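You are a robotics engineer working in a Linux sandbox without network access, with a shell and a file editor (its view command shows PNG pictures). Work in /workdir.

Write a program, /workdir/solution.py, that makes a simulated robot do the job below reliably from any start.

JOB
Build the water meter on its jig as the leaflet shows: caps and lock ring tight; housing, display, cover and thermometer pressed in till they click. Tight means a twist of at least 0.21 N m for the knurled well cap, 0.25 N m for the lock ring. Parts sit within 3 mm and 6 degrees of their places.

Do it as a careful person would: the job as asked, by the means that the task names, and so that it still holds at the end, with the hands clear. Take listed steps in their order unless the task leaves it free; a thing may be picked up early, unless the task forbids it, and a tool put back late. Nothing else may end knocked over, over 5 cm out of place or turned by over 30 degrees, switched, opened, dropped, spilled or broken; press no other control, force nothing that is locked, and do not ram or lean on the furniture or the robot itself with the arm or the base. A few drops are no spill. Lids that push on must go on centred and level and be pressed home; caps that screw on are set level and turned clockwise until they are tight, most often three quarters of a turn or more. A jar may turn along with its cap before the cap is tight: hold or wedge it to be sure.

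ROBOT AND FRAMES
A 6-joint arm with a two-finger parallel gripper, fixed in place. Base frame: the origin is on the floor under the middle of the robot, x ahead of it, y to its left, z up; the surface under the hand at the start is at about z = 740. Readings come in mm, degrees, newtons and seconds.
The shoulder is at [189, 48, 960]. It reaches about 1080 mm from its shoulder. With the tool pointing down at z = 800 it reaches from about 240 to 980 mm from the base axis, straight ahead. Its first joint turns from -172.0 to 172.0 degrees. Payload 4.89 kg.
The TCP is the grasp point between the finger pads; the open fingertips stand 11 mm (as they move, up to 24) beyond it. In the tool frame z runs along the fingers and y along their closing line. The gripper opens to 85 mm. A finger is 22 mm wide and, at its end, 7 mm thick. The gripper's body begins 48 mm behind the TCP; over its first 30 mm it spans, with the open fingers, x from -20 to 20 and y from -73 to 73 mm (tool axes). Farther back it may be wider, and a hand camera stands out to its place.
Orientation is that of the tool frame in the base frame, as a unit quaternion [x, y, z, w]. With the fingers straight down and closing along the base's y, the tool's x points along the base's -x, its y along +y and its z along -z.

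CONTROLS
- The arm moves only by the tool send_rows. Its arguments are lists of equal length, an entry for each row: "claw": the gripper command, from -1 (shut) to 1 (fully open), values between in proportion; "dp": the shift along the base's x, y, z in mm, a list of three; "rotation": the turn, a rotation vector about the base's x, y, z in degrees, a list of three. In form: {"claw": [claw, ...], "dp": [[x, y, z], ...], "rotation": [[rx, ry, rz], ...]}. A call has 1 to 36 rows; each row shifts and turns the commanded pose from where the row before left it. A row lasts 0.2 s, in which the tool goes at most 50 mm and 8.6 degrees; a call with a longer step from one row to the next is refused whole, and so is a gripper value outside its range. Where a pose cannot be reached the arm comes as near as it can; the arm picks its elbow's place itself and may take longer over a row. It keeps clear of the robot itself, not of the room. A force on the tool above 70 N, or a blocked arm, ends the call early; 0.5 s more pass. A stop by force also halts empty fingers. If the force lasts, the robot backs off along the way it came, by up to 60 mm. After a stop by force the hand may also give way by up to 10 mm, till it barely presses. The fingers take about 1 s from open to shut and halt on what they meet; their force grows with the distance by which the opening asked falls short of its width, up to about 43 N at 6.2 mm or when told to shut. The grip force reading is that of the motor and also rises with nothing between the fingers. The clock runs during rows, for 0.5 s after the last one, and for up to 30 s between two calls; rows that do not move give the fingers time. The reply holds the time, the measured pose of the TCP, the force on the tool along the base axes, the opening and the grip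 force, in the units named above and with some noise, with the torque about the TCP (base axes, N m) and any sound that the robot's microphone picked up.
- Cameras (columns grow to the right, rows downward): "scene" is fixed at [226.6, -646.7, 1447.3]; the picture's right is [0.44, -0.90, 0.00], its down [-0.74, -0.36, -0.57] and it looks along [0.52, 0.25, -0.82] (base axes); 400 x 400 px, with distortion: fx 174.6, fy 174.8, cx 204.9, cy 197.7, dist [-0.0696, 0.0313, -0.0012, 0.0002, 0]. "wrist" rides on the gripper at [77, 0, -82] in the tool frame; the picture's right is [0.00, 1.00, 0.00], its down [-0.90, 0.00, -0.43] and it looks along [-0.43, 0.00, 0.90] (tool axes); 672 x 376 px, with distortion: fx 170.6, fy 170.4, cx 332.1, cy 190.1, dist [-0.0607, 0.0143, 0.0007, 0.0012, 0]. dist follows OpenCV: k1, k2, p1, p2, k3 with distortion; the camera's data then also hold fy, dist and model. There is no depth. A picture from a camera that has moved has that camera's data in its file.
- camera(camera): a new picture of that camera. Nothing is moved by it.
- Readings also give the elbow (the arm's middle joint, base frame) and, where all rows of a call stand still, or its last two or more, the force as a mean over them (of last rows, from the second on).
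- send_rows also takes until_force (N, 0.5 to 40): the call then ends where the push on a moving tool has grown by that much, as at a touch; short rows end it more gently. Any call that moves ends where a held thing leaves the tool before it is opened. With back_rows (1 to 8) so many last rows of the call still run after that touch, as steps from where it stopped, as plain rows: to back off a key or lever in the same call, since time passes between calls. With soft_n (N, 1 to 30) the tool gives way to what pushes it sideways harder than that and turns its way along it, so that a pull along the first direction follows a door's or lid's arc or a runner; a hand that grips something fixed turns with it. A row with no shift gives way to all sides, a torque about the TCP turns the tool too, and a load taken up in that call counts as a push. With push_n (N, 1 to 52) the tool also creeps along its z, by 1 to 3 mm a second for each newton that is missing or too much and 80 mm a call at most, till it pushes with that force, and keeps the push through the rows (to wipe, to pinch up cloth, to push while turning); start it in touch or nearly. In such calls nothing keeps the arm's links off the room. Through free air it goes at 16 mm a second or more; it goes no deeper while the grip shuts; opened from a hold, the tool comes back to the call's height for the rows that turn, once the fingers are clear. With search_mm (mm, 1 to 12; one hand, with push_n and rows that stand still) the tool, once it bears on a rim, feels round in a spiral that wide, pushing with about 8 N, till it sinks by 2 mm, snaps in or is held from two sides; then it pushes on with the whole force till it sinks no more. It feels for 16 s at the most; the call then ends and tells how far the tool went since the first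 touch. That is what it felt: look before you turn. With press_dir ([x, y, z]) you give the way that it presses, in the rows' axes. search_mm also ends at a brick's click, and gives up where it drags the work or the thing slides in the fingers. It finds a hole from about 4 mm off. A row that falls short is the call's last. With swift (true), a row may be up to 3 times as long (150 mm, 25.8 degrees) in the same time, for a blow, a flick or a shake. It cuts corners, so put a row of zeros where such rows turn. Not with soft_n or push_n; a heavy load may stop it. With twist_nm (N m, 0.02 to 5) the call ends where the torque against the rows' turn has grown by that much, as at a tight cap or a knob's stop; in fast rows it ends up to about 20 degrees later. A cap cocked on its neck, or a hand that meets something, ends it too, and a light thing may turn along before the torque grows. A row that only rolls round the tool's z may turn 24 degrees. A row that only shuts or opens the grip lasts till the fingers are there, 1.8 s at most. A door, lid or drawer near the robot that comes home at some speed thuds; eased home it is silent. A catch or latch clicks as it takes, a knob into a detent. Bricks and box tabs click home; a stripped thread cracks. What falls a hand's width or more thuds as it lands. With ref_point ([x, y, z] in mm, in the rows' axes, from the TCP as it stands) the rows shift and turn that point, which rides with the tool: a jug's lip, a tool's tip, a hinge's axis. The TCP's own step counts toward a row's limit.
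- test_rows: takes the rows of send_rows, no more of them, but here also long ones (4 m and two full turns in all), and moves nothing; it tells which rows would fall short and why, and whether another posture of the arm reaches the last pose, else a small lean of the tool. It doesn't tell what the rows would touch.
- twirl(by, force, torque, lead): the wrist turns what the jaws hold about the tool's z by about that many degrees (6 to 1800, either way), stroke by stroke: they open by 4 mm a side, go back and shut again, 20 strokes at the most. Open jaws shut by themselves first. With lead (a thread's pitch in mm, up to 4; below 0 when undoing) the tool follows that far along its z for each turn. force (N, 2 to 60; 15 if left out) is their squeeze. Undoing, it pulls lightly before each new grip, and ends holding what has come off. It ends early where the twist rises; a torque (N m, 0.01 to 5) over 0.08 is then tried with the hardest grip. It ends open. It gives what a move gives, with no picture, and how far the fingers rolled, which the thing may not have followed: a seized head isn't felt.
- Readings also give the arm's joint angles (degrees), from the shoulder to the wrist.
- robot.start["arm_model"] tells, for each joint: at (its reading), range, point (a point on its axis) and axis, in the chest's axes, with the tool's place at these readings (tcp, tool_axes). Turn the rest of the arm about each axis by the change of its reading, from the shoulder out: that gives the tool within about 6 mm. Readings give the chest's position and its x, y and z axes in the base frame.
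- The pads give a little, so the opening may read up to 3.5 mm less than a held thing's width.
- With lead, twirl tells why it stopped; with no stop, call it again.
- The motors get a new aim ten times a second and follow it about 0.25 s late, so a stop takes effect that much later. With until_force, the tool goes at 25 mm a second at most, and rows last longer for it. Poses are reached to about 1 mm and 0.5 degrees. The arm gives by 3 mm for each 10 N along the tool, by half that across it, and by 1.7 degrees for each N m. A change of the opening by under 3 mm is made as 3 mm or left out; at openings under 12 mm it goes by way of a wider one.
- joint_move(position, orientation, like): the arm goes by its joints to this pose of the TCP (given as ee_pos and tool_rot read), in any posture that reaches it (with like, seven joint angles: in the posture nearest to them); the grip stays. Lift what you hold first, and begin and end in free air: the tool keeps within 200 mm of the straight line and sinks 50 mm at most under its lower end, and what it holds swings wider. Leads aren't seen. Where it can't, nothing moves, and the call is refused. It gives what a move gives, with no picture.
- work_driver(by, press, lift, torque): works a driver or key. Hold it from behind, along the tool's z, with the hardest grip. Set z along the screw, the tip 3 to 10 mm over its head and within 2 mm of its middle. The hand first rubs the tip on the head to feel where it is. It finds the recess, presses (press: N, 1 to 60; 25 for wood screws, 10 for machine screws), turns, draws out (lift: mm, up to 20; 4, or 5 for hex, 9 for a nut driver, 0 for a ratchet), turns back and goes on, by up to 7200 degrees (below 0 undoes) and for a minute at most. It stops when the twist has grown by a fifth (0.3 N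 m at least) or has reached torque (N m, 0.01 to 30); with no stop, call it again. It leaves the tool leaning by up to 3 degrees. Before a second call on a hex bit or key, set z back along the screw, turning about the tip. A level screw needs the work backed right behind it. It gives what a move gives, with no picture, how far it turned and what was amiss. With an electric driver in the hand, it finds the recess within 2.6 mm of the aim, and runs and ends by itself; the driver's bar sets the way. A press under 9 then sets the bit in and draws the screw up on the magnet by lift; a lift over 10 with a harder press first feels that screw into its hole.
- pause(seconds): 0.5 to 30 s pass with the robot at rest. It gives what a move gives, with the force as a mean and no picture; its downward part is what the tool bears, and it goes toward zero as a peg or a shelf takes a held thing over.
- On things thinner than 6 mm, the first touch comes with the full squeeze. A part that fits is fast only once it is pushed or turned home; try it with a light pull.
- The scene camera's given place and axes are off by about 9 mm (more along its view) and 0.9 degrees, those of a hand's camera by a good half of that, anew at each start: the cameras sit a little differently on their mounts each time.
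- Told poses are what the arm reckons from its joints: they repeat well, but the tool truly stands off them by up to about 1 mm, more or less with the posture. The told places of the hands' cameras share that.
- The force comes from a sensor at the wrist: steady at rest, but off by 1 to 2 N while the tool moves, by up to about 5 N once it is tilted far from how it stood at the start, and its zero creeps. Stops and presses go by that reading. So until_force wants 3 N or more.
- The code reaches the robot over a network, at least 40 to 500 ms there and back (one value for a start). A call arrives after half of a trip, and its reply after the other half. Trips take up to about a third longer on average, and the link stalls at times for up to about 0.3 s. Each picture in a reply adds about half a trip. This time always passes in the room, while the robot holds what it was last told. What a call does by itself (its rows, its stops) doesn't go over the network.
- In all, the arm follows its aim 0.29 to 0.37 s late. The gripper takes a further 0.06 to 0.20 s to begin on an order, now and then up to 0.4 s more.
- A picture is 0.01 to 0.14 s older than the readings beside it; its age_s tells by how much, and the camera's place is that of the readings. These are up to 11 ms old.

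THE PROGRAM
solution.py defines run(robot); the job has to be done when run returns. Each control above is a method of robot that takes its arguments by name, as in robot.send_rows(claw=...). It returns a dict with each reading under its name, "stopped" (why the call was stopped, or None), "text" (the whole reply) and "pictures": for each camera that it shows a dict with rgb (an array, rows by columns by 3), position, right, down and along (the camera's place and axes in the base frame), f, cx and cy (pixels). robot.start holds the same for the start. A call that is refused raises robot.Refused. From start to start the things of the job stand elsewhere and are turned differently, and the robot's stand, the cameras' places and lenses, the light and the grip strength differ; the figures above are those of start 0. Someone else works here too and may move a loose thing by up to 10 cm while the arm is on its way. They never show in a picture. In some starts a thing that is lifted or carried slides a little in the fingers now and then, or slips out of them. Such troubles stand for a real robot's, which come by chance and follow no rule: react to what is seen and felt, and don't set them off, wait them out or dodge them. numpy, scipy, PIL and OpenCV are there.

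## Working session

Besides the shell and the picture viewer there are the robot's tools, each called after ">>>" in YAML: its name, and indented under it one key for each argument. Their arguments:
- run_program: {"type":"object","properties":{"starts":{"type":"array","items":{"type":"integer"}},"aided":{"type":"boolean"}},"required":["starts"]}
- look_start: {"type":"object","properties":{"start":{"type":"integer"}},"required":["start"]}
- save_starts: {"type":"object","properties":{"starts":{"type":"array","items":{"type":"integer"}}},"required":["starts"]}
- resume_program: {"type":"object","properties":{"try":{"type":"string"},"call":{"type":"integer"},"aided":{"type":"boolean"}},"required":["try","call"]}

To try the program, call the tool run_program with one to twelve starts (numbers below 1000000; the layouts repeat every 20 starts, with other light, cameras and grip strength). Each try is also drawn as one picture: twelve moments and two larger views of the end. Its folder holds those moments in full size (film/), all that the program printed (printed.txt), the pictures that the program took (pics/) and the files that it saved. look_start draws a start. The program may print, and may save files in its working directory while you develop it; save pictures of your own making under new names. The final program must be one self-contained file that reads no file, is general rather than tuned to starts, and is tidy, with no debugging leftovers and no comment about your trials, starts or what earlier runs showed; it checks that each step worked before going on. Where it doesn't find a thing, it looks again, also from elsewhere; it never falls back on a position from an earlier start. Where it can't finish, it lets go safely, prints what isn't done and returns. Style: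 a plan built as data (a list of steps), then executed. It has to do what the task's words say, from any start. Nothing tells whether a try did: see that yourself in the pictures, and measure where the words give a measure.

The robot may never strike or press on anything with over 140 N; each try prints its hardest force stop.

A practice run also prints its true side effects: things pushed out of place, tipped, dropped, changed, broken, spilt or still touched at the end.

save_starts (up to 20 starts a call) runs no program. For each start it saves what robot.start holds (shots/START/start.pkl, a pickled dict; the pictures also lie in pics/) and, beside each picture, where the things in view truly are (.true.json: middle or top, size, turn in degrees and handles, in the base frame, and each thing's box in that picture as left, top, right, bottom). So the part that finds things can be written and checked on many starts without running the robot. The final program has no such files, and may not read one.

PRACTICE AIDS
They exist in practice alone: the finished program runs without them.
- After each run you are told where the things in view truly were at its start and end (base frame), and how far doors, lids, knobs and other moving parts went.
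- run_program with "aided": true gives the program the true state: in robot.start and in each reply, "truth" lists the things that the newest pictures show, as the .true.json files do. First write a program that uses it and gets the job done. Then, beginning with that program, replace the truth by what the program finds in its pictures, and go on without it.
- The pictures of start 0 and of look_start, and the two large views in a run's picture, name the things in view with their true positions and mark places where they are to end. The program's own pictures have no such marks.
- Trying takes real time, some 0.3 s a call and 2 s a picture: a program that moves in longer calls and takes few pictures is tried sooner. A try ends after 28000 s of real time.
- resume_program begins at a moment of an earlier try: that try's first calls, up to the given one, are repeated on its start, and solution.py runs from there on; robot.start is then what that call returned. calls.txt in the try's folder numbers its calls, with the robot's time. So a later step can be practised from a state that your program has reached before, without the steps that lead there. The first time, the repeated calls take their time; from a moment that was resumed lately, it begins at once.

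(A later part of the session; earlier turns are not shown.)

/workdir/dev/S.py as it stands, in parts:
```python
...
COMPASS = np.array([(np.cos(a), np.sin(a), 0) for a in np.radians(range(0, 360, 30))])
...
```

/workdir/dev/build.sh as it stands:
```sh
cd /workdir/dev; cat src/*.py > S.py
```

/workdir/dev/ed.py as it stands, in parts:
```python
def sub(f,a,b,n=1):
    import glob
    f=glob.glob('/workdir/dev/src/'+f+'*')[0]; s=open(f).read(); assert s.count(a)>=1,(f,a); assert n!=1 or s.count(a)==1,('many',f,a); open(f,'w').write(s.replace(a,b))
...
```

```bash
cd /workdir/dev; cat src/e_arm.py src/f_grasps.py
```

```text
# ---------------------------------------------------------------- the arm

FINGERS_DOWN = np.diag([-1.0, 1.0, -1.0])
TOLD_MOUNT = Pose((77, 0, -82), turn(Y * -25.47) @ turn(Z * 90))
SHOULDER = np.array([60, 0, 960])
REACH = (190, 800)          # from the shoulder to the forearm's end


def pointing(yaw, tilt=0):
    """A hand orientation: yaw 0 has the camera on the -x side, and a positive tilt lowers it."""
    return turn(Z * yaw) @ turn(Y * -tilt) @ FINGERS_DOWN


def yaw_and_lean(R):
    """Splits a hand orientation into a turn about the vertical and a lean that follows it."""
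    axis = np.cross(-Z, R[:, 2])
    lean = unit(axis) * angle_between(-Z, R[:, 2])
    return heading((turn(-lean) @ R @ FINGERS_DOWN)[:, 0]), lean


class Posture:
    """How the arm stands for a pose of the hand: its first and last joint, and the wrist's links."""

    def __init__(self, hand):
        wrist = hand(Z * -242)
        out = wrist - SHOULDER
        self.swing = heading(out) - np.degrees(np.arcsin(133.3 / max(np.hypot(*out[:2]), 134)))
        across = turn(Z * self.swing) @ Y
        link = unit(np.cross(hand.R[:, 2], across))
        self.roll = angle_between(-link, hand.R[:, 0])
        self.joints = np.array([wrist, wrist - 100 * link, wrist - 100 * link - 133.3 * across])
        self.stretch = np.linalg.norm(self.joints[-1] - SHOULDER)


class Arm:
    """Moves the hand and keeps the newest readings."""

    def __init__(self, robot):
        self.robot = robot
        self.wrist_camera = Camera()
        self.clicked = self.holding = False
        self.note(robot.start)
        self.aim, self.opening, self.idle_force = self.pose, self.width, 0

    def note(self, reading):
        self.reading = reading
        self.pose = Pose(reading["ee_pos"], Rotation.from_quat(reading["tool_rot"]).as_matrix())
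        self.width, self.roll = reading["width"], reading["joint angles"][6]
        self.clicked |= any(sound in reading["text"].partition("heard")[2] for sound in ("snap", "click"))

    @staticmethod
    def path(start, goal, step):
        """Poses from start to goal, turning the way that keeps the last joint within its range."""
        (yaw, lean), (last_yaw, last_lean) = yaw_and_lean(start.R), yaw_and_lean(goal.R)
        turning = wrap(last_yaw - yaw)
        if abs(turning) > 15:
            swing, last_swing = Posture(start).swing, Posture(goal).swing
            turning = last_swing + wrap(last_yaw - last_swing) - swing - wrap(yaw - swing)
        angle = abs(turning) + np.linalg.norm(last_lean - lean)
        count = int(np.ceil(max(np.linalg.norm(goal.p - start.p) / step, angle / 8, 1)))
        return [Pose(start.p + s * (goal.p - start.p),
                     turn(lean + s * (last_lean - lean)) @ pointing(yaw + s * turning))
                for s in np.arange(1, count + 1) / count]

    def send(self, poses, **options):
        """Runs through the poses, a row each. Tells whether something stopped it early."""
        for first in range(0, len(poses), 36):
            chain = [self.aim, *poses[first:first + 36]]
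            try:
                self.note(self.robot.send_rows(
                    claw=[float(np.clip(self.opening / 42.5 - 1, -1, 1))] * (len(chain) - 1),
                    dp=[(b.p - a.p).tolist() for a, b in zip(chain, chain[1:])],
                    rotation=[turn_of(b.R @ a.R.T).tolist() for a, b in zip(chain, chain[1:])], **options))
            except self.robot.Refused as refusal:
                raise Trouble(f"a move was refused ({refusal})")
            self.aim = chain[-1]
            if self.reading["stopped"] or "out of reach" in self.reading["text"]:
                self.aim = self.pose
                if self.holding and "left the tool" in (self.reading["stopped"] or ""):
                    self.holding = False
                    raise Trouble("it slipped out of the fingers")
                return True
        return False

    def follow(self):
        """Draws the reckoned aim toward the measured pose, so that errors don't add up."""
        miss = self.pose.p - self.aim.p
        share = 0.6 if np.linalg.norm(miss) < 1.2 else 1
        self.aim = self.aim.turned(0.5 * turn_of(self.pose.R @ self.aim.R.T), self.aim.p) + share * miss

    def move(self, *goals):
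        poses = []
        for goal in goals:
            poses += self.path(poses[-1] if poses else self.aim, goal, 40)
        if self.send(poses + poses[-1:]):
            if "out of reach" in self.reading["text"]:
                raise OutOfReach("it is out of the arm's reach")
            raise Trouble(f"the arm was stopped ({self.reading['stopped']})")
        self.follow()
        self.idle_force = self.reading["ft_force"][2]

    def feel(self, shift, force=4, step=2):
        """Moves until it touches something with that force. Tells whether it did."""
        return self.send(self.path(self.aim, self.aim + shift, step), until_force=force)

    def push(self, force, rows=8, **options):
        self.send([self.aim] * rows, push_n=float(np.clip(force + self.idle_force, 1, 52)),
                  press_dir=[0, 0, -1], **options)
        self.aim = self.pose

    def grip(self, opening):
        self.opening = opening
        self.send([self.aim] * 3)

    def open(self, more):
        self.holding = False
        self.grip(self.width + more)
        self.follow()

    def look(self):
        view = View(self.robot.camera(camera="wrist")["pictures"]["wrist"], self.wrist_camera, width=self.width)
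        view.hand = view.told @ TOLD_MOUNT.inverse
        return view


# ---------------------------------------------------------------- choosing grasps

BITE = 4                    # how far the fingertips reach past the spot that they hold
SHALLOW_BITE = 1            # where there is no room for more
PAD_SPOTS = ((0, 0), (7, 2.3), (-7, 2.3))       # how far aside on the pads that spot may lie, with the cost
STEEPEST = 66               # the hand's greatest lean
# Room round the fingers, the most first: (opening beyond the part's width, margin outside, cost).
LEEWAYS = ((14, 6, 0), (10, 4, 1), (7, 2, 3), (5, 1, 7), (2.5, 1, 16))
# The costs of setting a part down once more on its way, and of a shallow grasp.
DETOURS = {"seat": 0, "standing": 7, "lying": 12, "aside": 45}
SHALLOW_COST = 12


class Grasp(NamedTuple):
    cost: float
    held: Pose              # the part in the tool frame
    width: float


class Stance(NamedTuple):
    """A pose of the hand round a part, with the opening that there is room for."""
    cost: float = np.inf
    hand: Pose = None
    opening: float = 0


class Move(NamedTuple):
    cost: float = np.inf
    grasp: Grasp = None
    pick: Stance = None
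    place: Stance = None


@lru_cache(maxsize=None)
def grasps(kind, shallow, straight):
    """The ways of holding a part, the best first; with `straight`, only those along its axis."""
    result = []
    for rank, hold in enumerate(kind.holds):
        bite = max(SHALLOW_BITE, hold.level - kind.height + 3) if shallow else BITE
        leans = (0,) if straight else range(-165, 181, 15)
        spots, yaws = PAD_SPOTS[:1] if straight else PAD_SPOTS, (0, 180) if kind.marks else (0,)
        for lean, (aside, penalty), yaw in product((0,) if hold.turn == ENDWISE else leans, spots, yaws):
            pad = Pose((aside, 0, tip_depth(hold.width) - bite))
            hand = Pose(Z * hold.level, turn(hold.turn) @ pointing(yaw, lean)) @ pad.inverse
            if distance(kind.solids, hand(hand_points(hold.width + 3))).min() > 0.3:
                result.append(Grasp(2 * rank + penalty + abs(lean) / 20, hand.inverse, hold.width))
    return sorted(result, key=lambda grasp: grasp.cost)


def twins(kind, pose):
    """The poses that put a part in the same place, as far as it matters."""
    if not kind.period:
        axis = pose.R[:, 2]
        level = unit(np.cross(Z, axis) + 1e-6 * np.cross(axis, X))
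        pose = Pose(pose.p, np.c_[np.cross(level, axis), level, axis])
    return [pose @ Pose(yaw=yaw) for yaw in range(0, 360, 360 if kind.marks else kind.period or 15)]


def awkwardness(hand, relief):
    """What a pose of the hand costs for its leans and its turn; infinite if the arm can't take it."""
    lean, slope = angle_between(hand.R[:, 2], -Z), abs(hand.R[2, 1])
    if lean > STEEPEST or slope > 0.45:
        return np.inf
    posture, lifted = Posture(hand), Posture(hand + 90 * Z)
    if not (REACH[0] < posture.stretch < REACH[1] and lifted.stretch < REACH[1] + 8 and posture.roll < 155):
        return np.inf
    if relief.by_wall(hand.p, *posture.joints) or relief.gap(posture.joints, 50) < 55:
        return np.inf
    return (lean / 25) ** 2 + 10 * slope + (posture.roll / 110) ** 2


def disfavour(hand, shunned):
    """The cost of turning the hand much as it was turned in tries that failed."""
    return sum(8 for R in shunned if np.linalg.norm(turn_of(hand.R @ R.T)) < 40)


def best_stance(grasp, poses, relief, limit=np.inf, shunned=()):
    """The best stance, if one costs less than `limit`, for holding a part in one of the poses."""
    hands = [pose @ grasp.held.inverse for pose in poses]
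    costs = [awkwardness(hand, relief) + disfavour(hand, shunned) for hand in hands]
    best = Stance()
    for index, (more, margin, penalty) in product(np.argsort(costs), LEEWAYS):
        if costs[index] + penalty < min(best.cost, limit):
            opening = min(85, grasp.width + more)
            if all(relief.gap(hands[index](hand_points(width)), margin) > 0.6 for width in (opening, grasp.width)):
                best = Stance(costs[index] + penalty, hands[index], opening)
    return best


def best_move(options, starts, goals, relief, limit, shunned):
    """The cheapest of the grasps that has room both at one of the starts and at one of the goals."""
    best = Move(limit)
    for grasp in options:
        if grasp.cost < best.cost:
            pick = best_stance(grasp, starts, relief, best.cost - grasp.cost, shunned)
            if pick.hand:
                place = best_stance(grasp, goals, relief, best.cost - grasp.cost - pick.cost)
                if place.hand:
                    best = Move(grasp.cost + pick.cost + place.cost, grasp, pick, place)
    return best


def shoves(kind, pose, relief):
    """The level shifts by which a part could be pushed, with their costs: best into the open and inward."""
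    core, inward = pose(kind.core), unit(relief.frame(Y * -150) - pose.p)
    core = core[core[:, 2] <= np.median(core[:, 2])]
    for way, length in product(COMPASS, (40, 20)):
        grazing = max(np.mean(relief.at(core + way * s, 0) > core[:, 2]) for s in range(10, length + 1, 10))
        crowding = sum(relief.at(core + way * length, margin).mean() - BENCH_Z for margin in (9, 20))
        if grazing < 0.15:
            yield way * length, 30 * grazing + crowding / 8 - length / 10 * (1 + 2 * way @ inward)


def best_shove(kind, pose, relief, bare, shunned):
    """Where the shut fingers can come down behind or on a part, and the shift that then moves it best.

    `relief` holds the part and `bare` does not. Both are None if the part is boxed in.
    """
    core, middle, fingers = pose(kind.core), pose(Z * kind.height / 2), hand_points(0)
    crown = core[np.argmax(core[:, 2] - np.linalg.norm(core - middle, axis=1) / 10)] + Z * 0.5
    hands = []
    for angle, way, yaw in [*product((0,), (X,), range(0, 360, 30)), *product((20, 40, 55), COMPASS, range(0, 360, 45))]:
        hand = Pose(R=turn(angle * way) @ pointing(yaw))
        tips = hand(fingers)
        hands.append(hand - tips[tips[:, 2] < tips[:, 2].min() + 0.5].mean(0))
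    hands = [(awkwardness(hand + middle, relief) + disfavour(hand, shunned), hand) for hand in hands]
    best, least = (None, None), np.inf
    for shift, cost in sorted(shoves(kind, pose, bare), key=lambda shove: shove[1]):
        way = unit(shift)
        rear = np.r_[(middle + way * np.min((core - middle) @ way))[:2], core[:, 2].min() + 1]
        spots = [((back + 2 * abs(aside)) / 5, rear - back * way + aside * np.cross(Z, way), relief)
                 for back, aside in product((12, 16, 22), (0, -5, 5))]
        for (extra, spot, round_it), (awkward, hand) in product([*spots, (8, crown, bare)], hands):
            if cost + extra + awkward < least and round_it.gap(hand(fingers) + spot, 1) > 0.6 and all(
                    bare.gap(hand(fingers) + spot + share * shift, 1) > 0.6 for share in (0.25, 0.5, 0.75, 1)):
                best, least = (hand + spot, shift), cost + extra + awkward
    return best


def parking_poses(kind, pose, frame, relief):
    """Poses on the free bench in front of the jig: standing, lying along the pipe, or just as in `pose`."""
    spots = level_grid(frame @ Pose((0, -140, 0)), (80, 50), 10).reshape(-1, 3)
    crowding = sum(relief.at(spots, margin) - BENCH_Z for margin in (20, 35, 50, 65))
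    spot = Pose(spots[np.argmin(crowding + np.linalg.norm(spots - spots.mean(0), axis=1) / 20)], frame.R)
    yaws = range(-90, 91, 30) if kind.marks else range(0, 360, 15)
    standing = [spot @ Pose(yaw=yaw) for yaw in yaws if kind.stands]
    rests = [kind.resting(sign * np.array(topple)) for topple in kind.topples if max(topple) < 120
             for sign in ((1, -1) if kind.marks else (1,))]
    lying = [twin for rest, yaw in product(rests, (-20, 0, 20, 160, 180, 200))
             for twin in twins(kind, spot @ Pose(yaw=yaw - heading(rest.R[:, 2])) @ rest)]
    aside = [twin for yaw in range(0, 360, 45)
             for twin in twins(kind, spot @ Pose(yaw=yaw) @ kind.resting(turn_of(pose.R)))]
    return {"standing": standing, "lying": lying, "aside": aside}
```

```bash
cd /workdir/dev; cat src/g_fitter.py src/h_plan.py
```

```text
# ---------------------------------------------------------------- looking about

HEADROOM = 14               # kept under the hand and its load on the way

# Places of the camera in the jig's frame, each with the hand's turn and tilt.
OVERVIEWS = ((0, -110, 350), (0, -30, 260), (-150, -150, 350), (150, -150, 350), (0, 60, 400))
JIG_VIEWS = ((50, -50, 185, 60, 0), (60, -90, 140, 40, 30), (0, -10, 180, 0, 0),
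             (-60, -90, 140, -40, 30), (-50, -50, 185, -60, 0))
SWEEPS = (
    ((150, -180, 205, 0, 0), (350, -180, 205, 0, 0), (350, -30, 205, 0, 0), (150, -30, 205, 0, 0), *JIG_VIEWS,
     (-150, -30, 205, 0, 0), (-350, -30, 205, 0, 0), (-350, -180, 205, 0, 0), (-150, -180, 205, 0, 0)),
    (*((x, -190, 190, -70, 0) for x in (-450, -270, -90, 90, 270)),
     *((x, -10, 190, 70, 0) for x in (440, 270, 90, -90, -270))))


class Scout:
    """Takes the hand about over the bench, and finds things there."""

    def __init__(self, robot):
        self.arm = Arm(robot)
        self.scene = None
        self.load = self.held = None        # the part in the hand, and its pose in the tool frame
        self.leeway = 0                     # how much the fingers may open where they set it down

    def needed_height(self, hand, relief, opening):
        """How high the hand has to be there to clear everything, also a part that has been moved."""
        points = [hand_points(round(width)) for width in (self.arm.width, opening)]
        if self.load:
            points.append(self.held(self.load.kind.points(3)))
        points = hand(np.vstack(points))
        return hand.p[2] - min(relief.gap(points, 20) - HEADROOM, points[:, 2].min() - BENCH_Z - TALLEST)

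    def travel(self, goal, opening=None):
        """Goes straight up, over whatever is in the way, and straight down to the goal."""
        arm, relief = self.arm, self.scene.relief()
        route = [arm.aim, *arm.path(arm.aim, goal, 30)]
        heights = maximum_filter([max(pose.p[2], self.needed_height(pose, relief, opening or arm.width))
                                  for pose in route], 3, mode="nearest")
        heights = np.minimum(np.maximum.accumulate(heights), np.maximum.accumulate(heights[::-1])[::-1])
        route = [Pose((*pose.p[:2], height), pose.R) for pose, height in zip(route, heights)]
        if heights[0] > arm.aim.p[2] + 3:
            arm.move(route[0])
        arm.opening = opening or arm.opening
        arm.move(*route[1:])
        if heights[-1] > goal.p[2] + 3:
            arm.move(goal)

    def look_from(self, x, y, z, yaw=0, tilt=0):
        """A picture from that place in the jig's frame, or from as near as the hand can get."""
        R = self.scene.frame.R @ pointing(90 + yaw, tilt)
        hand = Pose(self.scene.frame((x, y, z)) - R @ TOLD_MOUNT.p, R)
        relief = self.scene.relief()
        for _ in range(40):
            hand += Z * max(0, self.needed_height(hand, relief, 85) - hand.p[2])
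            excess = Posture(hand).stretch - np.clip(Posture(hand).stretch, REACH[0] + 50, REACH[1] - 15)
            if excess:
                hand -= (excess + np.sign(excess)) * unit((hand.p - SHOULDER) * (1, 1, 0))
            elif relief.by_wall(hand.p, *Posture(hand).joints):
                hand -= 15 * relief.frame.R[:, 1]
            else:
                break
        with suppress(OutOfReach):
            self.travel(hand, 85)
        return self.arm.look()

    def look_round(self, point):
        """Close pictures of a point from three sides."""
        spot = self.scene.frame.inverse(point)
        return [self.look_from(*(spot + turn(Z * yaw) @ (0, -65, 90)), yaw, 30) for yaw in (-70, 0, 70)]

    def take_bearings(self, kinds):
        """Finds the jig, the camera's true mount, the trays and the parts."""
        arm = self.arm
        pictures = arm.reading["pictures"]
        bench = find_bench([View(pictures["scene"], Camera()), View(pictures["wrist"], arm.wrist_camera)])
        self.scene = scene = Scene(bench)
        for place in OVERVIEWS:
            jig = find_jig([self.look_from(*place)], bench)
            if jig.score > GOOD:
                break
        else:
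            raise Trouble("the jig is not in sight")
        scene.jig.pose, views = jig.pose, []
        for sweep in SWEEPS:
            views += [self.look_from(*place) for place in sweep]
            calibrate(arm.wrist_camera, [scene.jig], views, (8, 6, 5, 4, 4, 3, 3, 2, 2, 1.5, 1))
            if scene.find_furniture(views):
                break
        else:
            raise Trouble("the trays and the leaflet are not all in sight")
        calibrate(arm.wrist_camera, [scene.jig, *scene.trays], views, (2, 1.5, 1, 1))
        scene.parts = [Thing(kind) for kind in (*kinds, HOLDER)]
        scene.assign([find for kind in scene.lost_kinds() if kind.stands
                      for find in scene.upright_finds(kind, views, scene.bench, BENCH_HALF)], SURE)
        hunches = self.search(scene.lost_kinds(), views, scene.bench, BENCH_HALF)
        self.search_bench([kind for kind in scene.lost_kinds() if kind.holds], SWEEPS[1:], hunches)

    def look_over(self):
        """Measures anew where the jig and the trays stand, for a push can shift them."""
        scene, views = self.scene, [self.look_from(*place) for place in SWEEPS[0]]
        scene.shift(scene.jig, scene.sight_jig(views))
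        scene.find_furniture(views)

    def search(self, kinds, views, frame, half):
        """Takes a close look where the pictures hint at lost parts. Gives all that it made out there."""
        scene, close = self.scene, []
        for kind in filter(scene.lost, kinds):
            hints = [*(scene.upright_finds(kind, views, frame, half) if kind.stands else ()),
                     *scene.toppled_finds(kind, views, frame, half)]
            if any(part.lost_at for part in scene.lost(kind)):
                hints += scene.perched_finds(kind, views, scene.frame, (90, 40))
            for place in scene.leads(hints, 2 + len(scene.lost(kind))):
                if scene.lost(kind):
                    close += scene.inspect(kind, place, self.look_round(place))
                    scene.assign([find for find in close if find.pose.tilt < 45], SURE)
            scene.assign(close, GOOD)
        return close

    def search_bench(self, kinds, sweeps, hunches):
        """Searches the whole bench; for what stays lost, the best of the weak finds has to do."""
        for sweep in sweeps:
            if any(map(self.scene.lost, kinds)):
                views = [self.look_from(*place) for place in sweep]
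                hunches = hunches + self.search(kinds, views, self.scene.bench, BENCH_HALF)
        self.scene.assign(hunches, FAIR)


# ---------------------------------------------------------------- fitting parts

ATTEMPTS = 10
GENTLE = 4.5                # the jaws are asked for this much less than the part's width
STROKE = 135                # the last joint turns this far to either side when screwing
LEAD = 2 / 360              # the threads' advance per degree
SEATED = Slack((0.7, 0.7, 3), (2, 2, 2))
IN_HAND = Slack((0.5, 0.5, 0.3), (0, 0, 0))


class Step(NamedTuple):
    kind: Kind
    seat: tuple                 # where the part's foot ends, in the jig's frame
    fastening: str = ""         # "screw", "click", or nothing for a part that is just set in
    travel: float = 0           # how far the fastening takes it down from where it first rests
    twist: float = 0            # N m at which it counts as tight
    any_grasp: bool = True      # whether a leaning hand may fit it


class Fitter(Scout):
    """Fetches parts and fits them."""

    def seat(self, step):
        return self.scene.frame @ Pose(step.seat)

    def install(self, step):
        loose = [part for part in self.scene.parts if part.kind is step.kind and not part.seated]
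        part, shunned, searches = max(loose, key=lambda part: bool(part.pose)), [], 0
        for _ in range(ATTEMPTS):
            try:
                self.free_hand()
                self.locate(part, step)
                self.arm.clicked = False
                if not self.is_in_seat(part.pose, step, step.travel):
                    self.insert(step, self.fetch(part, step, shunned))
                {"screw": self.screw, "click": self.click, "": self.let_go}[step.fastening](step)
                self.check(part, step)
                return
            except Trouble as trouble:
                print(f"{step.kind.name}: {trouble}")
                searches += isinstance(trouble, Lost)
                if searches == 2:
                    break
                if part.pose and self.is_in_seat(part.pose, step, step.travel):
                    part.lose()
        raise Trouble(f"the {step.kind.name} could not be fitted")

    def is_in_seat(self, pose, step, above=0):
        kind, seat = step.kind, self.seat(step)
        offset = pose(Z * kind.height / 2) - seat(Z * kind.height / 2)
        askew = max(pose.tilt, abs(wrap(pose.yaw - seat.yaw, kind.period or 1)))
        return np.hypot(*offset[:2]) < 2.5 and -2.5 < offset[2] < above + 2.2 and askew < 6

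    def sight_in_seat(self, part, step, views):
        """How the part sits in or on its seat."""
        find = best_of(self.scene.judged(step.kind, self.seat(step) + Z * above, views, SEATED, part)
                       for above in {0, step.travel})
        for pose in () if step.fastening else step.kind.reversals(self.seat(step)):
            find = best_of([find, self.scene.judged(step.kind, pose, views, SEATED, part).doubted(0.8)])
        plain = len(views) == 1 or self.is_in_seat(find.pose, step)
        return find if plain else self.scene.or_leaning(find, views, part)

    def locate(self, part, step):
        """Looks for a lost part: in its seat, round its last place, then all over the bench."""
        scene, kind, hunches = self.scene, part.kind, []
        if not part.pose and part.lost_at:
            place = np.r_[part.lost_at[-1][:2], scene.relief().at(part.lost_at[-1], 10) + 10]
            views = self.look_round(place)
            find = self.sight_in_seat(part, step, views)
            hunches = scene.inspect(kind, place, views)
            if find.score > max([GOOD] + [hunch.score for hunch in hunches]):
                part.pose = find.pose
            scene.assign(hunches, GOOD)
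            hunches += self.search([kind], views, Pose((*place[:2], BENCH_Z), scene.frame.R), (130, 130))
        if not part.pose:
            self.search_bench([kind], SWEEPS, hunches)
        if not part.pose:
            raise Lost(f"the {kind.name} is nowhere in sight")

    def plan(self, part, step, shunned, done):
        """The next move and its sort: to the seat, or to a free spot from which to take it anew.

        No sort of move that is in `done` is made twice.
        """
        kind, relief = part.kind, self.scene.relief(part)
        goals = {"seat": twins(kind, self.seat(step)), **parking_poses(kind, part.pose, self.scene.frame, relief)}
        best, least = (None, None, None), np.inf
        for shallow, way in product((False, True), goals):
            extra = DETOURS[way] + SHALLOW_COST * shallow
            if (shallow, way) not in done:
                options = grasps(kind, shallow, way == "seat" and not step.any_grasp)
                move = best_move(options, twins(kind, part.pose), goals[way], relief, least - extra, shunned)
                if move.grasp:
                    best, least = (move, shallow, way), move.cost + extra
        return best

    def fetch(self, part, step, shunned):
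        """Takes the part in a grasp that suits its seat. Gives the move that is planned for it."""
        done = []
        for _ in range(8):
            move, shallow, way = self.plan(part, step, shunned, done)
            if not move:
                self.shove(part, shunned)
            elif self.pick(part, move, shunned):
                if way == "seat":
                    return move
                self.park(move.place)
                done += [(False, way), (shallow, way)]
        raise Trouble("no grasp suits its seat")

    def shove(self, part, shunned):
        """Pushes or drags a part that there is no room to take gently toward the open."""
        arm = self.arm
        hand, shift = best_shove(part.kind, part.pose, self.scene.relief(), self.scene.relief(part), shunned)
        if not hand:
            part.lose()
            raise Trouble("there is no room to take it")
        shunned.append(hand.R)
        self.travel(hand + Z * 30, 0)
        arm.grip(0)
        arm.feel(-Z * 30, 4, 3)
        if arm.pose.p[2] < hand.p[2] + 3:
            arm.feel(shift, 8, 4)
            part.pose += 0.8 * (arm.pose.p - hand.p)
            arm.move(arm.aim - 3 * unit(shift))
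        self.look_over()
        self.look_again(part)

    def look_again(self, part):
        """Looks how a part that was just moved has come to lie."""
        place, views = part.middle, self.look_round(part.middle)
        part.pose = None
        self.scene.assign(self.scene.inspect(part.kind, place, views), FAIR)
        if not part.pose:
            part.lost_at.append(place)
            raise Trouble("it did not stay where it was put")

    def pick(self, part, move, shunned):
        """Takes a last look at the part and grips it. Tells if it did, or the plan needs renewing.

        If it fails, this turn of the hand stays among the `shunned` ones.
        """
        arm, kind, hand, expected = self.arm, part.kind, move.pick.hand, part.pose
        shunned.append(hand.R)
        up = unit(Z - hand.R[2, 1] * hand.R[:, 1])
        depth = expected(kind.points())[:, 2].max() - hand(hand_points(move.pick.opening))[:, 2].min()
        self.travel(hand + up * (depth + 18), move.pick.opening)
        slack = STANDING if expected.tilt < 1 else Slack((2, 2, 0.5), (1, 1, 4))
        find = self.scene.judged(kind, expected, [arm.look()], slack, part)
        if find.score < FAIR / min(2, 1 + part.losses_near(find.middle)):
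            part.lose()
            raise Trouble("it is not where it was")
        part.pose, change = find.pose, find.pose @ expected.inverse
        if np.linalg.norm(change(hand.p) - hand.p) > 3 or np.linalg.norm(turn_of(change.R)) > 8:
            shunned.pop()
            return False
        hand = change @ hand
        arm.move(hand + up * (depth + 3))
        arm.feel(hand.p - arm.aim.p - Z * (1.5 if expected.tilt > 45 else 0), 5, 4)
        reached = arm.pose.p[2] - hand.p[2] < 1.8
        if reached:
            arm.grip(max(0, move.grasp.width - GENTLE))
        if not reached or abs(arm.width - move.grasp.width) > 2.5:
            arm.grip(move.pick.opening)
            arm.move(hand + up * (depth + 18))
            part.lose()
            raise Trouble("the fingers did not close on it" if reached else "something is in the fingers' way")
        shunned.pop()
        self.load, part.pose, arm.holding = part, None, True
        self.held = move.grasp.held + (hand.p - arm.pose.p) @ hand.R * (1, 0, 1)
        return True

    def lower(self, goal):
        """Brings the load over its goal and feels it down. Tells whether it came to rest."""
        kind = self.load.kind
        below = self.scene.relief().at(level_grid(Pose(goal.p), (kind.radius + 3,) * 2, 2), 1).max()
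        lift = max(0, below - goal(kind.points())[:, 2].min()) + 10
        self.travel(goal @ self.held.inverse + Z * lift)
        return self.arm.feel(-Z * (lift + 5), step=3)

    def allow_for_slide(self, slide):
        """Looks whether the load has slid that far down in the fingers, and notes it if so."""
        view, kind = self.arm.look(), self.load.kind
        cover = [(hand_solids(view.width)[:-2], view.hand), *self.scene.cover(view.hand(self.held.p))]
        poses = [view.hand @ self.held - Z * down for down in (0, slide)]
        firm, slid = (match(kind, fit(kind, pose, [view], IN_HAND, (1.5, 1), cover), [view], cover) for pose in poses)
        if slid > max(firm + 0.05, FAIR):
            self.held = view.hand.inverse @ poses[1]

    def load_height(self, goal):
        return (self.arm.pose @ self.held).p[2] - goal.p[2]

    def insert(self, step, move):
        """Sets the load into its seat, feeling for the way in if it catches on a rim."""
        arm, goal = self.arm, move.place.hand @ move.grasp.held
        self.leeway, arm.clicked = move.place.opening - move.grasp.width, False
        if not self.lower(goal):
            raise Trouble("nothing was felt where it should rest")
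        for force, options in ((6, {"soft_n": 1}), (8, {"search_mm": 4}), (6, {"soft_n": 1}), (0, None)):
            if 1.5 < self.load_height(goal) - step.travel < 15:
                self.allow_for_slide(self.load_height(goal) - step.travel)
            if force and self.load_height(goal) > step.travel + 1.5:
                arm.push(force, 12, **options)
        if self.load_height(goal) > step.travel + 2.2:
            raise Trouble("it does not go in")

    def park(self, stance):
        """Sets the load down on the bench and looks how it has come to lie."""
        part, self.leeway = self.load, 14
        self.lower(stance.hand @ self.held)
        self.let_go()
        self.look_again(part)

    def let_go(self, step=None):
        arm = self.arm
        if self.load:
            if arm.reading["ft_force"][2] - arm.idle_force > 4:
                arm.push(2)
            self.load.pose, self.load = arm.pose @ self.held, None
            arm.open(self.leeway)

    def free_hand(self):
        """After a failure: parks a part that is still held, or notes where it was lost."""
        part, arm = self.load, self.arm
        if part and arm.holding and arm.width > arm.opening + 2.5:
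            relief = self.scene.relief()
            for goals in parking_poses(part.kind, arm.pose @ self.held, self.scene.frame, relief).values():
                stance = best_stance(Grasp(0, self.held, round(arm.width)), goals, relief)
                if stance.hand:
                    self.park(stance)
                    return self.look_over()
            raise Trouble("there is no room to set it down")
        if part:
            part.pose, self.load = arm.pose @ self.held, None
            part.lose()

    def screw(self, step):
        """Turns a cap or ring clockwise, stroke by stroke, until it is tight."""
        arm, seat, hold = self.arm, self.seat(step), step.kind.holds[0]
        hand = seat + Z * (step.travel + hold.level + 1 - BITE + tip_depth(hold.width))
        hand.R = pointing(Posture(Pose(hand.p, FINGERS_DOWN)).swing + STROKE)
        holding, free = bool(self.load), step.travel / LEAD - 70
        if holding:
            arm.grip(0)
            arm.push(5, soft_n=1)
            self.load.pose, self.load = seat + Z * step.travel, None
        else:
            free = 0
            self.travel(hand, hold.width + 9)
        for stroke in range(8):
            if stroke or not holding:
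                arm.move(hand)
                arm.grip(0)
            try:
                start, roll, room = arm.aim, arm.roll, STROKE + 5 - arm.roll
                fast = np.arange(0, max(1, min(free, room)), 15)
                angles = np.r_[fast[1:], np.arange(fast[-1] + 2, room, 2) if free < room else []]
                stopped = arm.send([start.turned(-Z * angle, seat.p) - Z * angle * LEAD for angle in angles],
                                   twist_nm=1.3 * step.twist)
                free -= arm.roll - roll
                if stopped and self.tighten(step, seat):
                    return
            finally:
                arm.open(9)
        raise Trouble("it does not get tight")

    def tighten(self, step, seat):
        """Turns on in small steps. Tells whether it bore well over the twist that is asked for."""
        arm, twists = self.arm, [0]
        while len(twists) < 16 and np.mean(twists[-2:]) < 2 * step.twist and arm.roll < 170:
            arm.send([arm.aim.turned(-Z * 40 / step.kind.radius, seat.p)] * 3)
            twists.append(arm.reading["ft_torque"][2])
        return np.convolve(twists, (0.5, 0.5)).max() > 1.5 * step.twist

    def click(self, step):
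        """Presses a part home: while holding it, and if that is not enough, from above."""
        arm, top = self.arm, step.kind.solids[0]
        if self.load:
            arm.grip(0)
            if step.travel > 3 and not arm.clicked:
                self.enter_socket()
            self.press((14, 22, 28, 34))
            self.let_go()
        if not arm.clicked:
            opening = 2 * top.half[-1] - 8
            hand = Pose(self.seat(step)(Z * (top.z[1] + tip_depth(opening))), self.scene.frame.R @ pointing(180))
            self.travel(hand + Z * (step.travel + 10), opening)
            arm.feel(-Z * (step.travel + 14))
            self.press((25, 35, 45, 52))
            arm.push(2)
        if not arm.clicked:
            print(f"{step.kind.name}: no click was heard")

    def enter_socket(self):
        """A long plug yields to a light push unless it stands on the socket's rim: then it feels for the way in."""
        arm, rim = self.arm, self.arm.pose.p[2]
        for options in ({}, {"search_mm": 3}, {"search_mm": 5}):
            arm.push(19, **options)
            if arm.pose.p[2] < rim - 1:
                return
        raise Trouble("it does not enter its socket")

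    def press(self, forces):
        for force in forces:
            if not self.arm.clicked:
                self.arm.push(force)

    def check(self, part, step):
        """Looks whether the part sits in its place; if it doesn't seem to, again from three sides."""
        self.arm.move(self.arm.aim + Z * 45)
        views = [self.arm.look()]
        if np.linalg.norm(self.scene.sight_jig(views).p - self.scene.jig.pose.p) > 1:
            self.look_over()
        find = self.sight_in_seat(part, step, views)
        if find.score < (GOOD + FAIR) / 2 or not self.is_in_seat(find.pose, step):
            find = self.sight_in_seat(part, step, self.look_round(part.middle))
        if find.score < FAIR:
            part.lose()
            raise Trouble("it is not in its seat")
        part.pose = find.pose
        if not self.is_in_seat(find.pose, step):
            raise Trouble("it does not sit right")
        part.pose, part.seated = self.seat(step), True

    def stand_clear(self):
        self.free_hand()
        R = self.scene.frame.R @ pointing(90)
        self.travel(Pose(self.scene.frame((0, -200, 260)), R), 85)


# ---------------------------------------------------------------- the job

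PLAN = [
    Step(STRAINER, (-56, 0, 26.3)),
    Step(CARTRIDGE, (56, 0, 26.3)),
    Step(CAP, (-56, 0, 45), "screw", 6, twist=0.21, any_grasp=False),
    Step(CAP, (56, 0, 45), "screw", 6, twist=0.21, any_grasp=False),
    Step(CHAMBER, (0, 0, 34)),
    Step(IMPELLER, (0, 0, 39.1)),
    Step(SEAL, (0, 0, 62.4), any_grasp=False),
    Step(MAGNET, (0, 0, 84.4)),
    Step(BELL, (0, 0, 67.3)),
    Step(LOCK_RING, (0, 0, 54), "screw", 6, twist=0.25, any_grasp=False),
    Step(SHIELD, (0, 0, 80.2)),
    Step(HOUSING, (0, 0, 80.2), "click", 1.2, any_grasp=False),
    Step(CELL, (0, 27.2, 84.2)),
    Step(CELL, (0, -27.2, 84.2)),
    Step(BOARD, (0, 0, 111.4), any_grasp=False),
    Step(DISPLAY, (0, 0, 113.6), "click", 7.5, any_grasp=False),
    Step(THERMOMETER, (81.2, 0, 44.5), "click", 1.3),
    Step(COVER, (0, 0, 96.3), "click", 1.4, any_grasp=False),
]


def run(robot):
    fitter, to_do = Fitter(robot), list(PLAN)
    try:
        fitter.take_bearings([step.kind for step in PLAN])
        while to_do:
            fitter.install(to_do[0])
            to_do.pop(0)
    except Trouble as trouble:
        print(f"Stopped: {trouble}.")
    try:
        if fitter.scene:
            fitter.stand_clear()
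    except Trouble as trouble:
        print(f"While standing clear: {trouble}.")
    print("Not done: " + ", ".join(step.kind.name for step in to_do) if to_do else "The water meter is built.")
```

```bash
cd /workdir/dev; sed -n 50,125p src/d_scene.py; cat mock2.py; cat tr.py; cat ed.py
```

```text
def weightiest(finds):
    return max(finds, key=lambda find: find.weight)


class Relief:
    """The heights of things over the bench, on a millimetre grid."""
    HALF = np.array([700, 560])
    BESIDE = 220                # furniture beyond the bench's ends may be that high

    def __init__(self, bench, things):
        self.frame, self.widened = bench, {}
        self.heights = np.full(2 * self.HALF + 1, BENCH_Z + self.BESIDE, np.float32)
        self.heights[self.HALF[0] - BENCH_HALF[0]:self.HALF[0] + BENCH_HALF[0]] = BENCH_Z
        for kind, pose in things:
            points = pose(kind.points())
            np.maximum.at(self.heights, self.cells(points), points[:, 2].astype(np.float32))

    def by_wall(self, *points):
        """Whether a hand or wrist at one of the points could touch the wall behind the bench."""
        return self.frame.inverse(points)[:, 1].max() > WORKING_DEPTH

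    def cells(self, points):
        xy = np.clip(self.frame.inverse(points)[..., :2], -self.HALF, self.HALF) + self.HALF
        return tuple(np.moveaxis(np.round(xy).astype(int), -1, 0))

    def at(self, points, margin):
        """The greatest height within `margin` of each point."""
        if margin not in self.widened:
            shape = cv2.MORPH_ELLIPSE if margin < 10 else cv2.MORPH_RECT
            self.widened[margin] = cv2.dilate(self.heights, cv2.getStructuringElement(shape, (2 * margin + 1,) * 2))
        return self.widened[margin][self.cells(points)]

    def gap(self, points, margin):
        """How far the points could sink before one came within `margin` of a thing's side."""
        return np.min(points[:, 2] - self.at(points, margin))

    def is_ledge(self, points):
        """Whether something stands up under a lesser share of the points."""
        heights = self.at(points, 1)
        return 0.02 < np.mean(heights > heights.min() + 4.5) < 0.6

    def settled(self, kind, pose):
        """The pose tipped and lifted so that the part rests as low as it can."""
        points, middle = kind.points(3), pose(Z * kind.height / 2)
        poses = [pose.turned(angle * way, middle) for angle, way in product(range(0, 43, 6), COMPASS)]
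        pose = max(poses, key=lambda pose: self.gap(pose(points), 1))
        return pose - Z * self.gap(pose(points), 1)


relief_of = lru_cache(maxsize=2)(Relief)


def nearest_views(views, point, count=4):
    showing = [view for view in views if view.shows(point[None])[0]]
    return sorted(showing, key=lambda view: np.linalg.norm(view.pose.p - point))[:count]


def best_fit(kind, seeds, views, slack=STANDING):
    poses = [fit(kind, seed, views, slack) for seed in seeds]
    return best_of([Find(0, kind, None)] + [Find(match(kind, pose, views), kind, pose) for pose in poses])


def print_contrast(kind, pose, views):
    """Positive where the print on a part's top lies as this pose has it, negative where reversed."""
    spots = np.c_[kind.marks, np.full(len(kind.marks), kind.height)]
    return np.mean([sign * weight * view.sample(view.rgb, view.project(pose(spots * (sign, sign, 1) + Y * aside)))
                    for view, sign, (aside, weight) in product(views, (1, -1), ((0, 6), (5, -3), (-5, -3)))])


def slot_contrast(kind, pose, views):
    """Positive where the slots in a part's wall lie as this pose has them, negative where reversed."""
    rim, normals = loop(kind.solids[0].half, 1)
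    total = 0
    for view, (sign, z) in product(views, ((1, kind.slots), (-1, kind.height - kind.slots))):
        facing = normals @ unit(pose.inverse(view.pose.p) - Z * kind.height / 2) > 0.3
"""crash test without recorded pictures: the camera shows start 0's picture from wherever it is"""
import sys,os,json,cv2,time,traceback
sys.path.insert(0,'/workdir/dev')
import S,tr
from S import *
src=open('/workdir/dev/mock.py').read(); src=src[src.index('class R:'):src.index('    def camera')]
def pic(f):
    p=json.load(open(f[:-3]+'json')); p['rgb']=cv2.imread(f)[:,:,::-1].copy(); return p
files=['/workdir/start0/pics/000_wrist.png']; j=pic(files[0])
H=[Pose(j['position'],Rotation.from_matrix(np.array([j['right'],j['down'],j['along']]).T).as_matrix())@TOLD_MOUNT.inverse]
exec(src)
def camera(s,camera):
    c=s.pose@TOLD_MOUNT; return dict(s.read(),pictures={'wrist':dict(j,position=c.p,right=c.R[:,0],down=c.R[:,1],along=c.R[:,2])})
R.camera=camera
os.makedirs('/tmp/mock/x_start1',exist_ok=True); os.chdir('/tmp/mock/x_start1')
spy,st,dump=tr.install(S,R()); F=Fitter(spy); st['F']=F; tr.restore(S,F,'/workdir/runs/020_start161/state_0042.pkl'); sc=F.scene
def attempt(name,f):
    t0=time.time()
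    try: r=f()
    except Trouble as e: r=f'Trouble {e}'
    print(name,r,f'{time.time()-t0:.0f}s',flush=True)
cell=[p for p in sc.parts if p.kind is CELL][0]; step=PLAN[12]
attempt('shove',lambda:F.shove(cell))
cell.pose=sc.frame@Pose((0,-140,0))@CELL.resting((0,165,0))
attempt('plan',lambda:F.plan(cell,step,[],[])[1:])
attempt('fetch',lambda:F.fetch(cell,step,[]))
cell.pose=F.seat(step); attempt('check',lambda:F.check(cell,step))
S.SWEEPS=(S.SWEEPS[0][3:7],); attempt('locate',lambda:F.locate(cell,step))
j0=S.Scene.judged; S.Scene.judged=lambda s,k,p,v,sl,w=None:Find(.6,k,p,100); S.Scene.inspect=lambda s,k,pl,v:[Find(.6,k,F.last,100)]
lg=S.Fitter.let_go
def let_go(s,step=None):
    p=s.load; lg(s)
    if p: F.last=p.pose
S.Fitter.let_go=let_go; S.Arm.feel=lambda s,shift,force=4,step=2:s.send(s.path(s.aim,s.aim+shift+(5*Z if step==3 else 0),step)) or step==3
for k,i,t in ((CELL,12,(0,165,0)),(CAP,2,UPSIDE_DOWN),(DISPLAY,15,UPSIDE_DOWN),(COVER,17,UPSIDE_DOWN),(HOUSING,11,(151,0,0)),(LOCK_RING,9,UPSIDE_DOWN),(BELL,8,UPSIDE_DOWN),(CHAMBER,4,UPSIDE_DOWN),(CARTRIDGE,1,UPSIDE_DOWN)):
    p=[p for p in sc.parts if p.kind is k][0]; p.pose=sc.frame@Pose((-40,-130,0),yaw=50)@k.resting(t); st['kind']=k
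    attempt(k.name,lambda:bool(F.fetch(p,PLAN[i],[]))); F.load=None; F.arm.holding=False; p.pose=None
"""Tracing harness: runs the built program (S.py) and logs to trace.txt / meta.pkl in the try's folder."""
import resource,sys,os,time,pickle,functools,traceback
import numpy as np
np.set_printoptions(precision=1,suppress=True,linewidth=250)
def install(S,robot):
    out=open('trace.txt','w',buffering=1); st=dict(depth=0,r=robot.start,n=0,tag='',F=None,truth=[],meta=[],over=[]); t0=time.time()
    def log(*a): print(' '*st['depth']+' '.join(map(str,a)),file=out)
    def fr(): return st['F'].scene.frame if st['F'] and st['F'].scene else S.Pose()
    def fmt(x,base=True):
        if isinstance(x,S.Find): return f'<{x.kind.name} {x.score:.2f} {fmt(x.pose,base)}>'
        if isinstance(x,S.Pose):
            if not base: return f'{x.p} rot{S.turn_of(x.R@st["F"].held.R.T)}'
            q=fr().inverse@x; return f'{q.p} y{q.yaw:.0f} t{q.tilt:.1f}'
        if isinstance(x,S.Move):
            if not x.grasp: return 'none'
            h=lambda s:f'lean{S.angle_between(s.hand.R[:,2],-S.Z):.0f} yaw{S.wrap(S.yaw_and_lean(s.hand.R)[0]+45):.0f} +{s.opening-x.grasp.width:.0f}'
            return f'c{x.cost:.1f} g{x.grasp.cost:.1f} w{x.grasp.width} [{h(x.pick)}]->[{h(x.place)}]'
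        if type(x) is tuple: return ' '.join(fmt(y,base) for y in x)
        return str(x)
    class Spy:
        Refused=robot.Refused; start=robot.start
        def __getattr__(s,n):
            def f(**kw):
                if n=='camera' and not st['F'].load and st['r']['clock']>st.get('until',1e9): log('!! TOO LONG'); raise TooLong()
                r=getattr(robot,n)(**kw); st['n']+=1
                if n=='camera':
                    st['truth']=r.get('truth') or []; F=st['F']
                    st['meta'].append(dict(n=st['n'],tag=st['tag'],width=st['r']['width'],truth=st['truth'],fits=[]))
                    k=st.get('kind')
                    tt=[f"{fr().inverse(t['centre'])[:2]}{np.array(t['foot_top_z'])-740} y{S.wrap(t['yaw']+135):.0f} t{t['tilt']}" for t in st['truth'] if k and t['name']==k.name]
                    log(f'#{st["n"]} pic',*(['TRUE']+tt if tt else []))
                else:
                    st['r']=r; o={k:v for k,v in kw.items() if k not in('claw','dp','rotation','press_dir')}
                    ex=[l[:110] for l in r['text'].split('\n') if l.startswith('heard') or 'reach' in l or 'search' in l or 'felt' in l or 'sank' in l]
                    log(f'#{st["n"]} t{r["clock"]} {len(kw["dp"])}r',*[f'{k}={v:.3g}' for k,v in o.items()],fr().inverse(r['ee_pos']),'F',np.array(r['ft_force']),'Tz',r['ft_torque'][2],'w',r['width'],'q',round(r['joint angles'][6]),('STOP '+r['stopped'][11:62]) if r['stopped'] else '',*ex)
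                return r
            return f
    def wrap(cls,name,enter=True,show=False,base=True):
        g=getattr(cls,name)
        @functools.wraps(g)
        def f(self,*a,**k):
            if isinstance(self,S.Scout): st['F']=self
            old=st['tag']
            if name=='install': st['kind']=a[0].kind; log('==',a[0].kind.name,f'real {time.time()-t0:.0f} cpu {time.process_time():.0f} rss {resource.getrusage(0).ru_maxrss>>10}')
            elif enter: log(name); st['tag']=(st.get('kind') and st['kind'].name.split()[-1] or '')+' '+name
            st['depth']+=1
            try: r=g(self,*a,**k)
            except S.Trouble as e:
                if not getattr(e,'seen',0): log('!!',e); e.seen=1
                raise
            finally: st['depth']-=1; st['tag']=old
            if show: log(name,'->',fmt(r,base))
            if isinstance(r,S.Find) and st['meta']: st['meta'][-1]['fits'].append((r.kind.name,r.pose.p,r.pose.R,base))
            if name=='take_bearings':
                m=self.arm.wrist_camera.mount; log('jig',self.scene.jig.pose.p,self.scene.jig.pose.yaw,'mount',m.p,S.turn_of(m.R).round(2),'leaflet',fmt(self.scene.leaflet.pose))
                for p in self.scene.parts: log('part',p.kind.name,fmt(p.pose))
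            if name=='allow_for_slide': log('slide?',round(a[0],1),'held',self.held.p); st['meta'][-1]['fits'].append((self.load.kind.name,self.held.p,self.held.R,False))
            if name in('lower',): log('height',round(self.load_height(a[0]),1))
            if name in('take_bearings','install'): dump()
            return r
        setattr(cls,name,f)
    def dump():
        F=st['F']; m=F.arm.wrist_camera.mount
        pickle.dump(dict(meta=st['meta'],mount=(m.p,m.R),jig=F.scene and (F.scene.jig.pose.p,F.scene.jig.pose.R)),open('meta.pkl','wb'))
        if F.scene:
            th=lambda L:[(t.kind.name,t.kind.solids,t.pose and (t.pose.p,t.pose.R),t.seated) for t in L]
            pickle.dump(dict(mount=(m.p,m.R),jig=(F.scene.jig.pose.p,F.scene.jig.pose.R),trays=th(F.scene.trays),fixtures=th([S.Thing(S.LEAFLET,F.scene.leaflet.pose@S.Pose(S.X*-60))]*2+F.scene.stands if F.scene.leaflet.pose else []),parts=th(F.scene.parts)),open(f'state_{st["n"]:04d}.pkl','wb'))
    for n in('take_bearings','look_round','search','search_bench'): wrap(S.Scout,n)
    for n in('install','pick','lower','insert','park','screw','click','check','stand_clear'): wrap(S.Fitter,n)
    wrap(S.Fitter,'enter_socket'); wrap(S.Fitter,'shove')
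    for n in('plan','sight_in_seat','tighten'): wrap(S.Fitter,n,False,True)
    wrap(S.Fitter,'allow_for_slide')
    j=S.Scene.judged
    def judged(self,kind,pose,views,slack,without=None):
        r=j(self,kind,pose,views,slack,without)
        if without is not None and st['tag'].endswith('pick'):
            log('hover',fmt(r),'moved',r.pose.p-pose.p,*(['print',round(S.print_contrast(kind,r.pose,views),3)] if kind.marks else [])); st['meta'][-1]['fits'].append((kind.name,r.pose.p,r.pose.R,True))
        return r
    S.Scene.judged=judged
    asg=S.Scene.assign
    def assign(self,finds,least):
        before={id(p) for p in self.parts if p.pose}; asg(self,finds,least)
        got=[p for p in self.parts if p.pose and id(p) not in before]
        log(f'assign>{least:.2f}',*[f'{p.kind.name.split()[-1]}:{[f.score for f in finds if f.pose is p.pose][0]:.2f}' for p in got])
        if len({f.kind for f in finds})==1:
            for f in sorted(finds,key=lambda f:-f.score)[:3]: log('   ',fmt(f))
    S.Scene.assign=assign
    return Spy(),st,dump
def restore(S,F,path):
    d=pickle.load(open(path,'rb')); K={k.name:k for k in vars(S).values() if isinstance(k,S.Kind)}
    F.arm.wrist_camera.mount=S.Pose(*d['mount']); F.scene=S.Scene(S.Pose(*d['jig'])@S.Pose((0,60,0)))
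    th=lambda L:[S.Thing(K.get(n) or S.Kind(n,sol),p and S.Pose(*p),seated) for n,sol,p,seated in L]
    F.scene.trays,fx,F.scene.parts=th(d['trays']),th(d['fixtures']),th(d['parts']); F.scene.stands=fx[2:]
    if fx: F.scene.leaflet.pose=fx[0].pose@S.Pose(S.X*60)
class TooLong(Exception): pass
def runner(plan=None,state=None,extra=None,drops=0,cap=0):
    """plan: function(start, PLAN) -> steps to do; state: a state file to take up from"""
    def run(robot):
        import S
        start=int(os.getcwd().split('start')[-1].split('/')[0]); link={'F':None}
        class Link(dict):
            def __getitem__(s,k): return st[k]
        spy,st,dump=install(S,dropper(robot,Link(),S,start,drops) if drops else robot)
        try:
            if extra and start in extra:
                F=S.Fitter(spy); st['F']=F; F.take_bearings([s.kind for s in S.PLAN]); extra[start](F,st)
            elif plan or state:
                F=S.Fitter(spy); st['F']=F
                if state: restore(S,F,state)
                else: F.take_bearings([s.kind for s in S.PLAN])
                for step in (plan(start,S.PLAN) if plan else S.PLAN[sum(p.seated for p in F.scene.parts):]): F.install(step)
                F.stand_clear()
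            elif cap:
                F=S.Fitter(spy); st['F']=F; F.take_bearings([s.kind for s in S.PLAN])
                for step in S.PLAN:
                    st['until']=st['r']['clock']+cap
                    try: F.install(step)
                    except (S.Trouble,TooLong) as e:
                        print('FAILED',step.kind.name,repr(e)); st['until']=1e9; dump(); F.free_hand()
                        if step.kind not in (S.STRAINER,S.CARTRIDGE,S.CAP,S.CELL,S.THERMOMETER,S.MAGNET,S.SHIELD): break
                        F.scene.parts.remove(max((p for p in F.scene.parts if p.kind is step.kind and not p.seated),key=lambda p:len(p.lost_at)))
                st['until']=1e9; F.stand_clear()
            else: S.run(spy)
        except Exception as e:
            open('error.txt','w').write(traceback.format_exc()); print('CRASH',repr(e)[:100])
        finally:
            if st['F']: dump()
    return run
def dropper(robot,st,S,seed,share=.5,only=None):
    """Recovery practice: lets go of a part once at a random point of its way, and reports it as the robot would."""
    rng=np.random.default_rng(seed); plan={}; send=robot.send_rows
    def rows(**kw):
        F=st['F']; part=F and F.load
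        if part and F.arm.holding and set(kw)=={'claw','dp','rotation'} and kw['claw'][0]>-1:
            length=np.cumsum(np.linalg.norm(kw['dp'],axis=1))
            if id(part) not in plan:
                way=np.linalg.norm((F.arm.pose.p-F.scene.jig.pose.p)[:2])+70
                plan[id(part)]=rng.uniform(25,way) if (rng.random()<share if not only else part.kind.name in only) else np.inf
            if plan[id(part)]<length[-1]:
                i=int(np.searchsorted(length,plan[id(part)])); plan[id(part)]=np.inf; n=min(len(length),i+4); c=kw['claw'][0]
                send(claw=[c]*i+[min(1,c+9/42.5)]*(n-i),dp=kw['dp'][:n],rotation=kw['rotation'][:n])
                r=dict(send(claw=[c]*2,dp=[[0,0,0]]*2,rotation=[[0,0,0]]*2)); r['stopped']=f'stopped in row {i}: the held thing left the tool (practice drop)'
                return r
            plan[id(part)]-=length[-1]
        return send(**kw)
    class R:
        Refused=robot.Refused; start=robot.start; send_rows=staticmethod(rows)
        def __getattr__(s,n): return getattr(robot,n)
    return R()
def sub(f,a,b,n=1):
    import glob
    f=glob.glob('/workdir/dev/src/'+f+'*')[0]; s=open(f).read(); assert s.count(a)>=1,(f,a); assert n!=1 or s.count(a)==1,('many',f,a); open(f,'w').write(s.replace(a,b))
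def between(f,a,b,new):
    """replace from the start of a up to (not including) b"""
    import glob
    f=glob.glob('/workdir/dev/src/'+f+'*')[0]; s=open(f).read(); i=s.index(a); j=s.index(b,i+1) if b else len(s); open(f,'w').write(s[:i]+new+s[j:])
```

```bash
cd /workdir/dev; python3 - <<'E'
from ed import *
sub('f_','''    hands = []
    for angle, way, yaw in [*product((0,), (X,), range(0, 360, 30)), *product((20, 40, 55), COMPASS, range(0, 360, 45))]:
''','''    upright, leaning = product((0,), (X,), range(0, 360, 30)), product((20, 40, 55), COMPASS, range(0, 360, 45))
    hands = []
    for angle, way, yaw in (*upright, *leaning):
''')
E
sed -i 's/F.shove(cell))/F.shove(cell,[]))/' mock2.py; sh build.sh; awk 'length>120' S.py; python3 -m pyflakes S.py 2>&1 | head; timeout 560 python3 mock2.py
```

```text
python3.13: No module named pyflakes
shove Trouble it did not stay where it was put 14s
plan (False, 'lying') 8s
fetch Trouble it is not where it was 8s
check Trouble it is not in its seat 3s
locate Trouble the lithium cell is nowhere in sight 33s
lithium cell True 13s
knurled well cap True 5s
display block True 4s
head cover True 3s
head housing True 2s
lock ring True 3s
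sealing bell True 2s
measuring chamber True 6s
non-return cartridge True 10s
```

```bash
cd /workdir/dev; cp S.py ../solution.py; cp S.py sol_023.py; rm -rf src_023; cp -r src src_023; df -h /workdir | tail -1
```

```text
/dev/vda        252G  3.2G   78G   4% /
```

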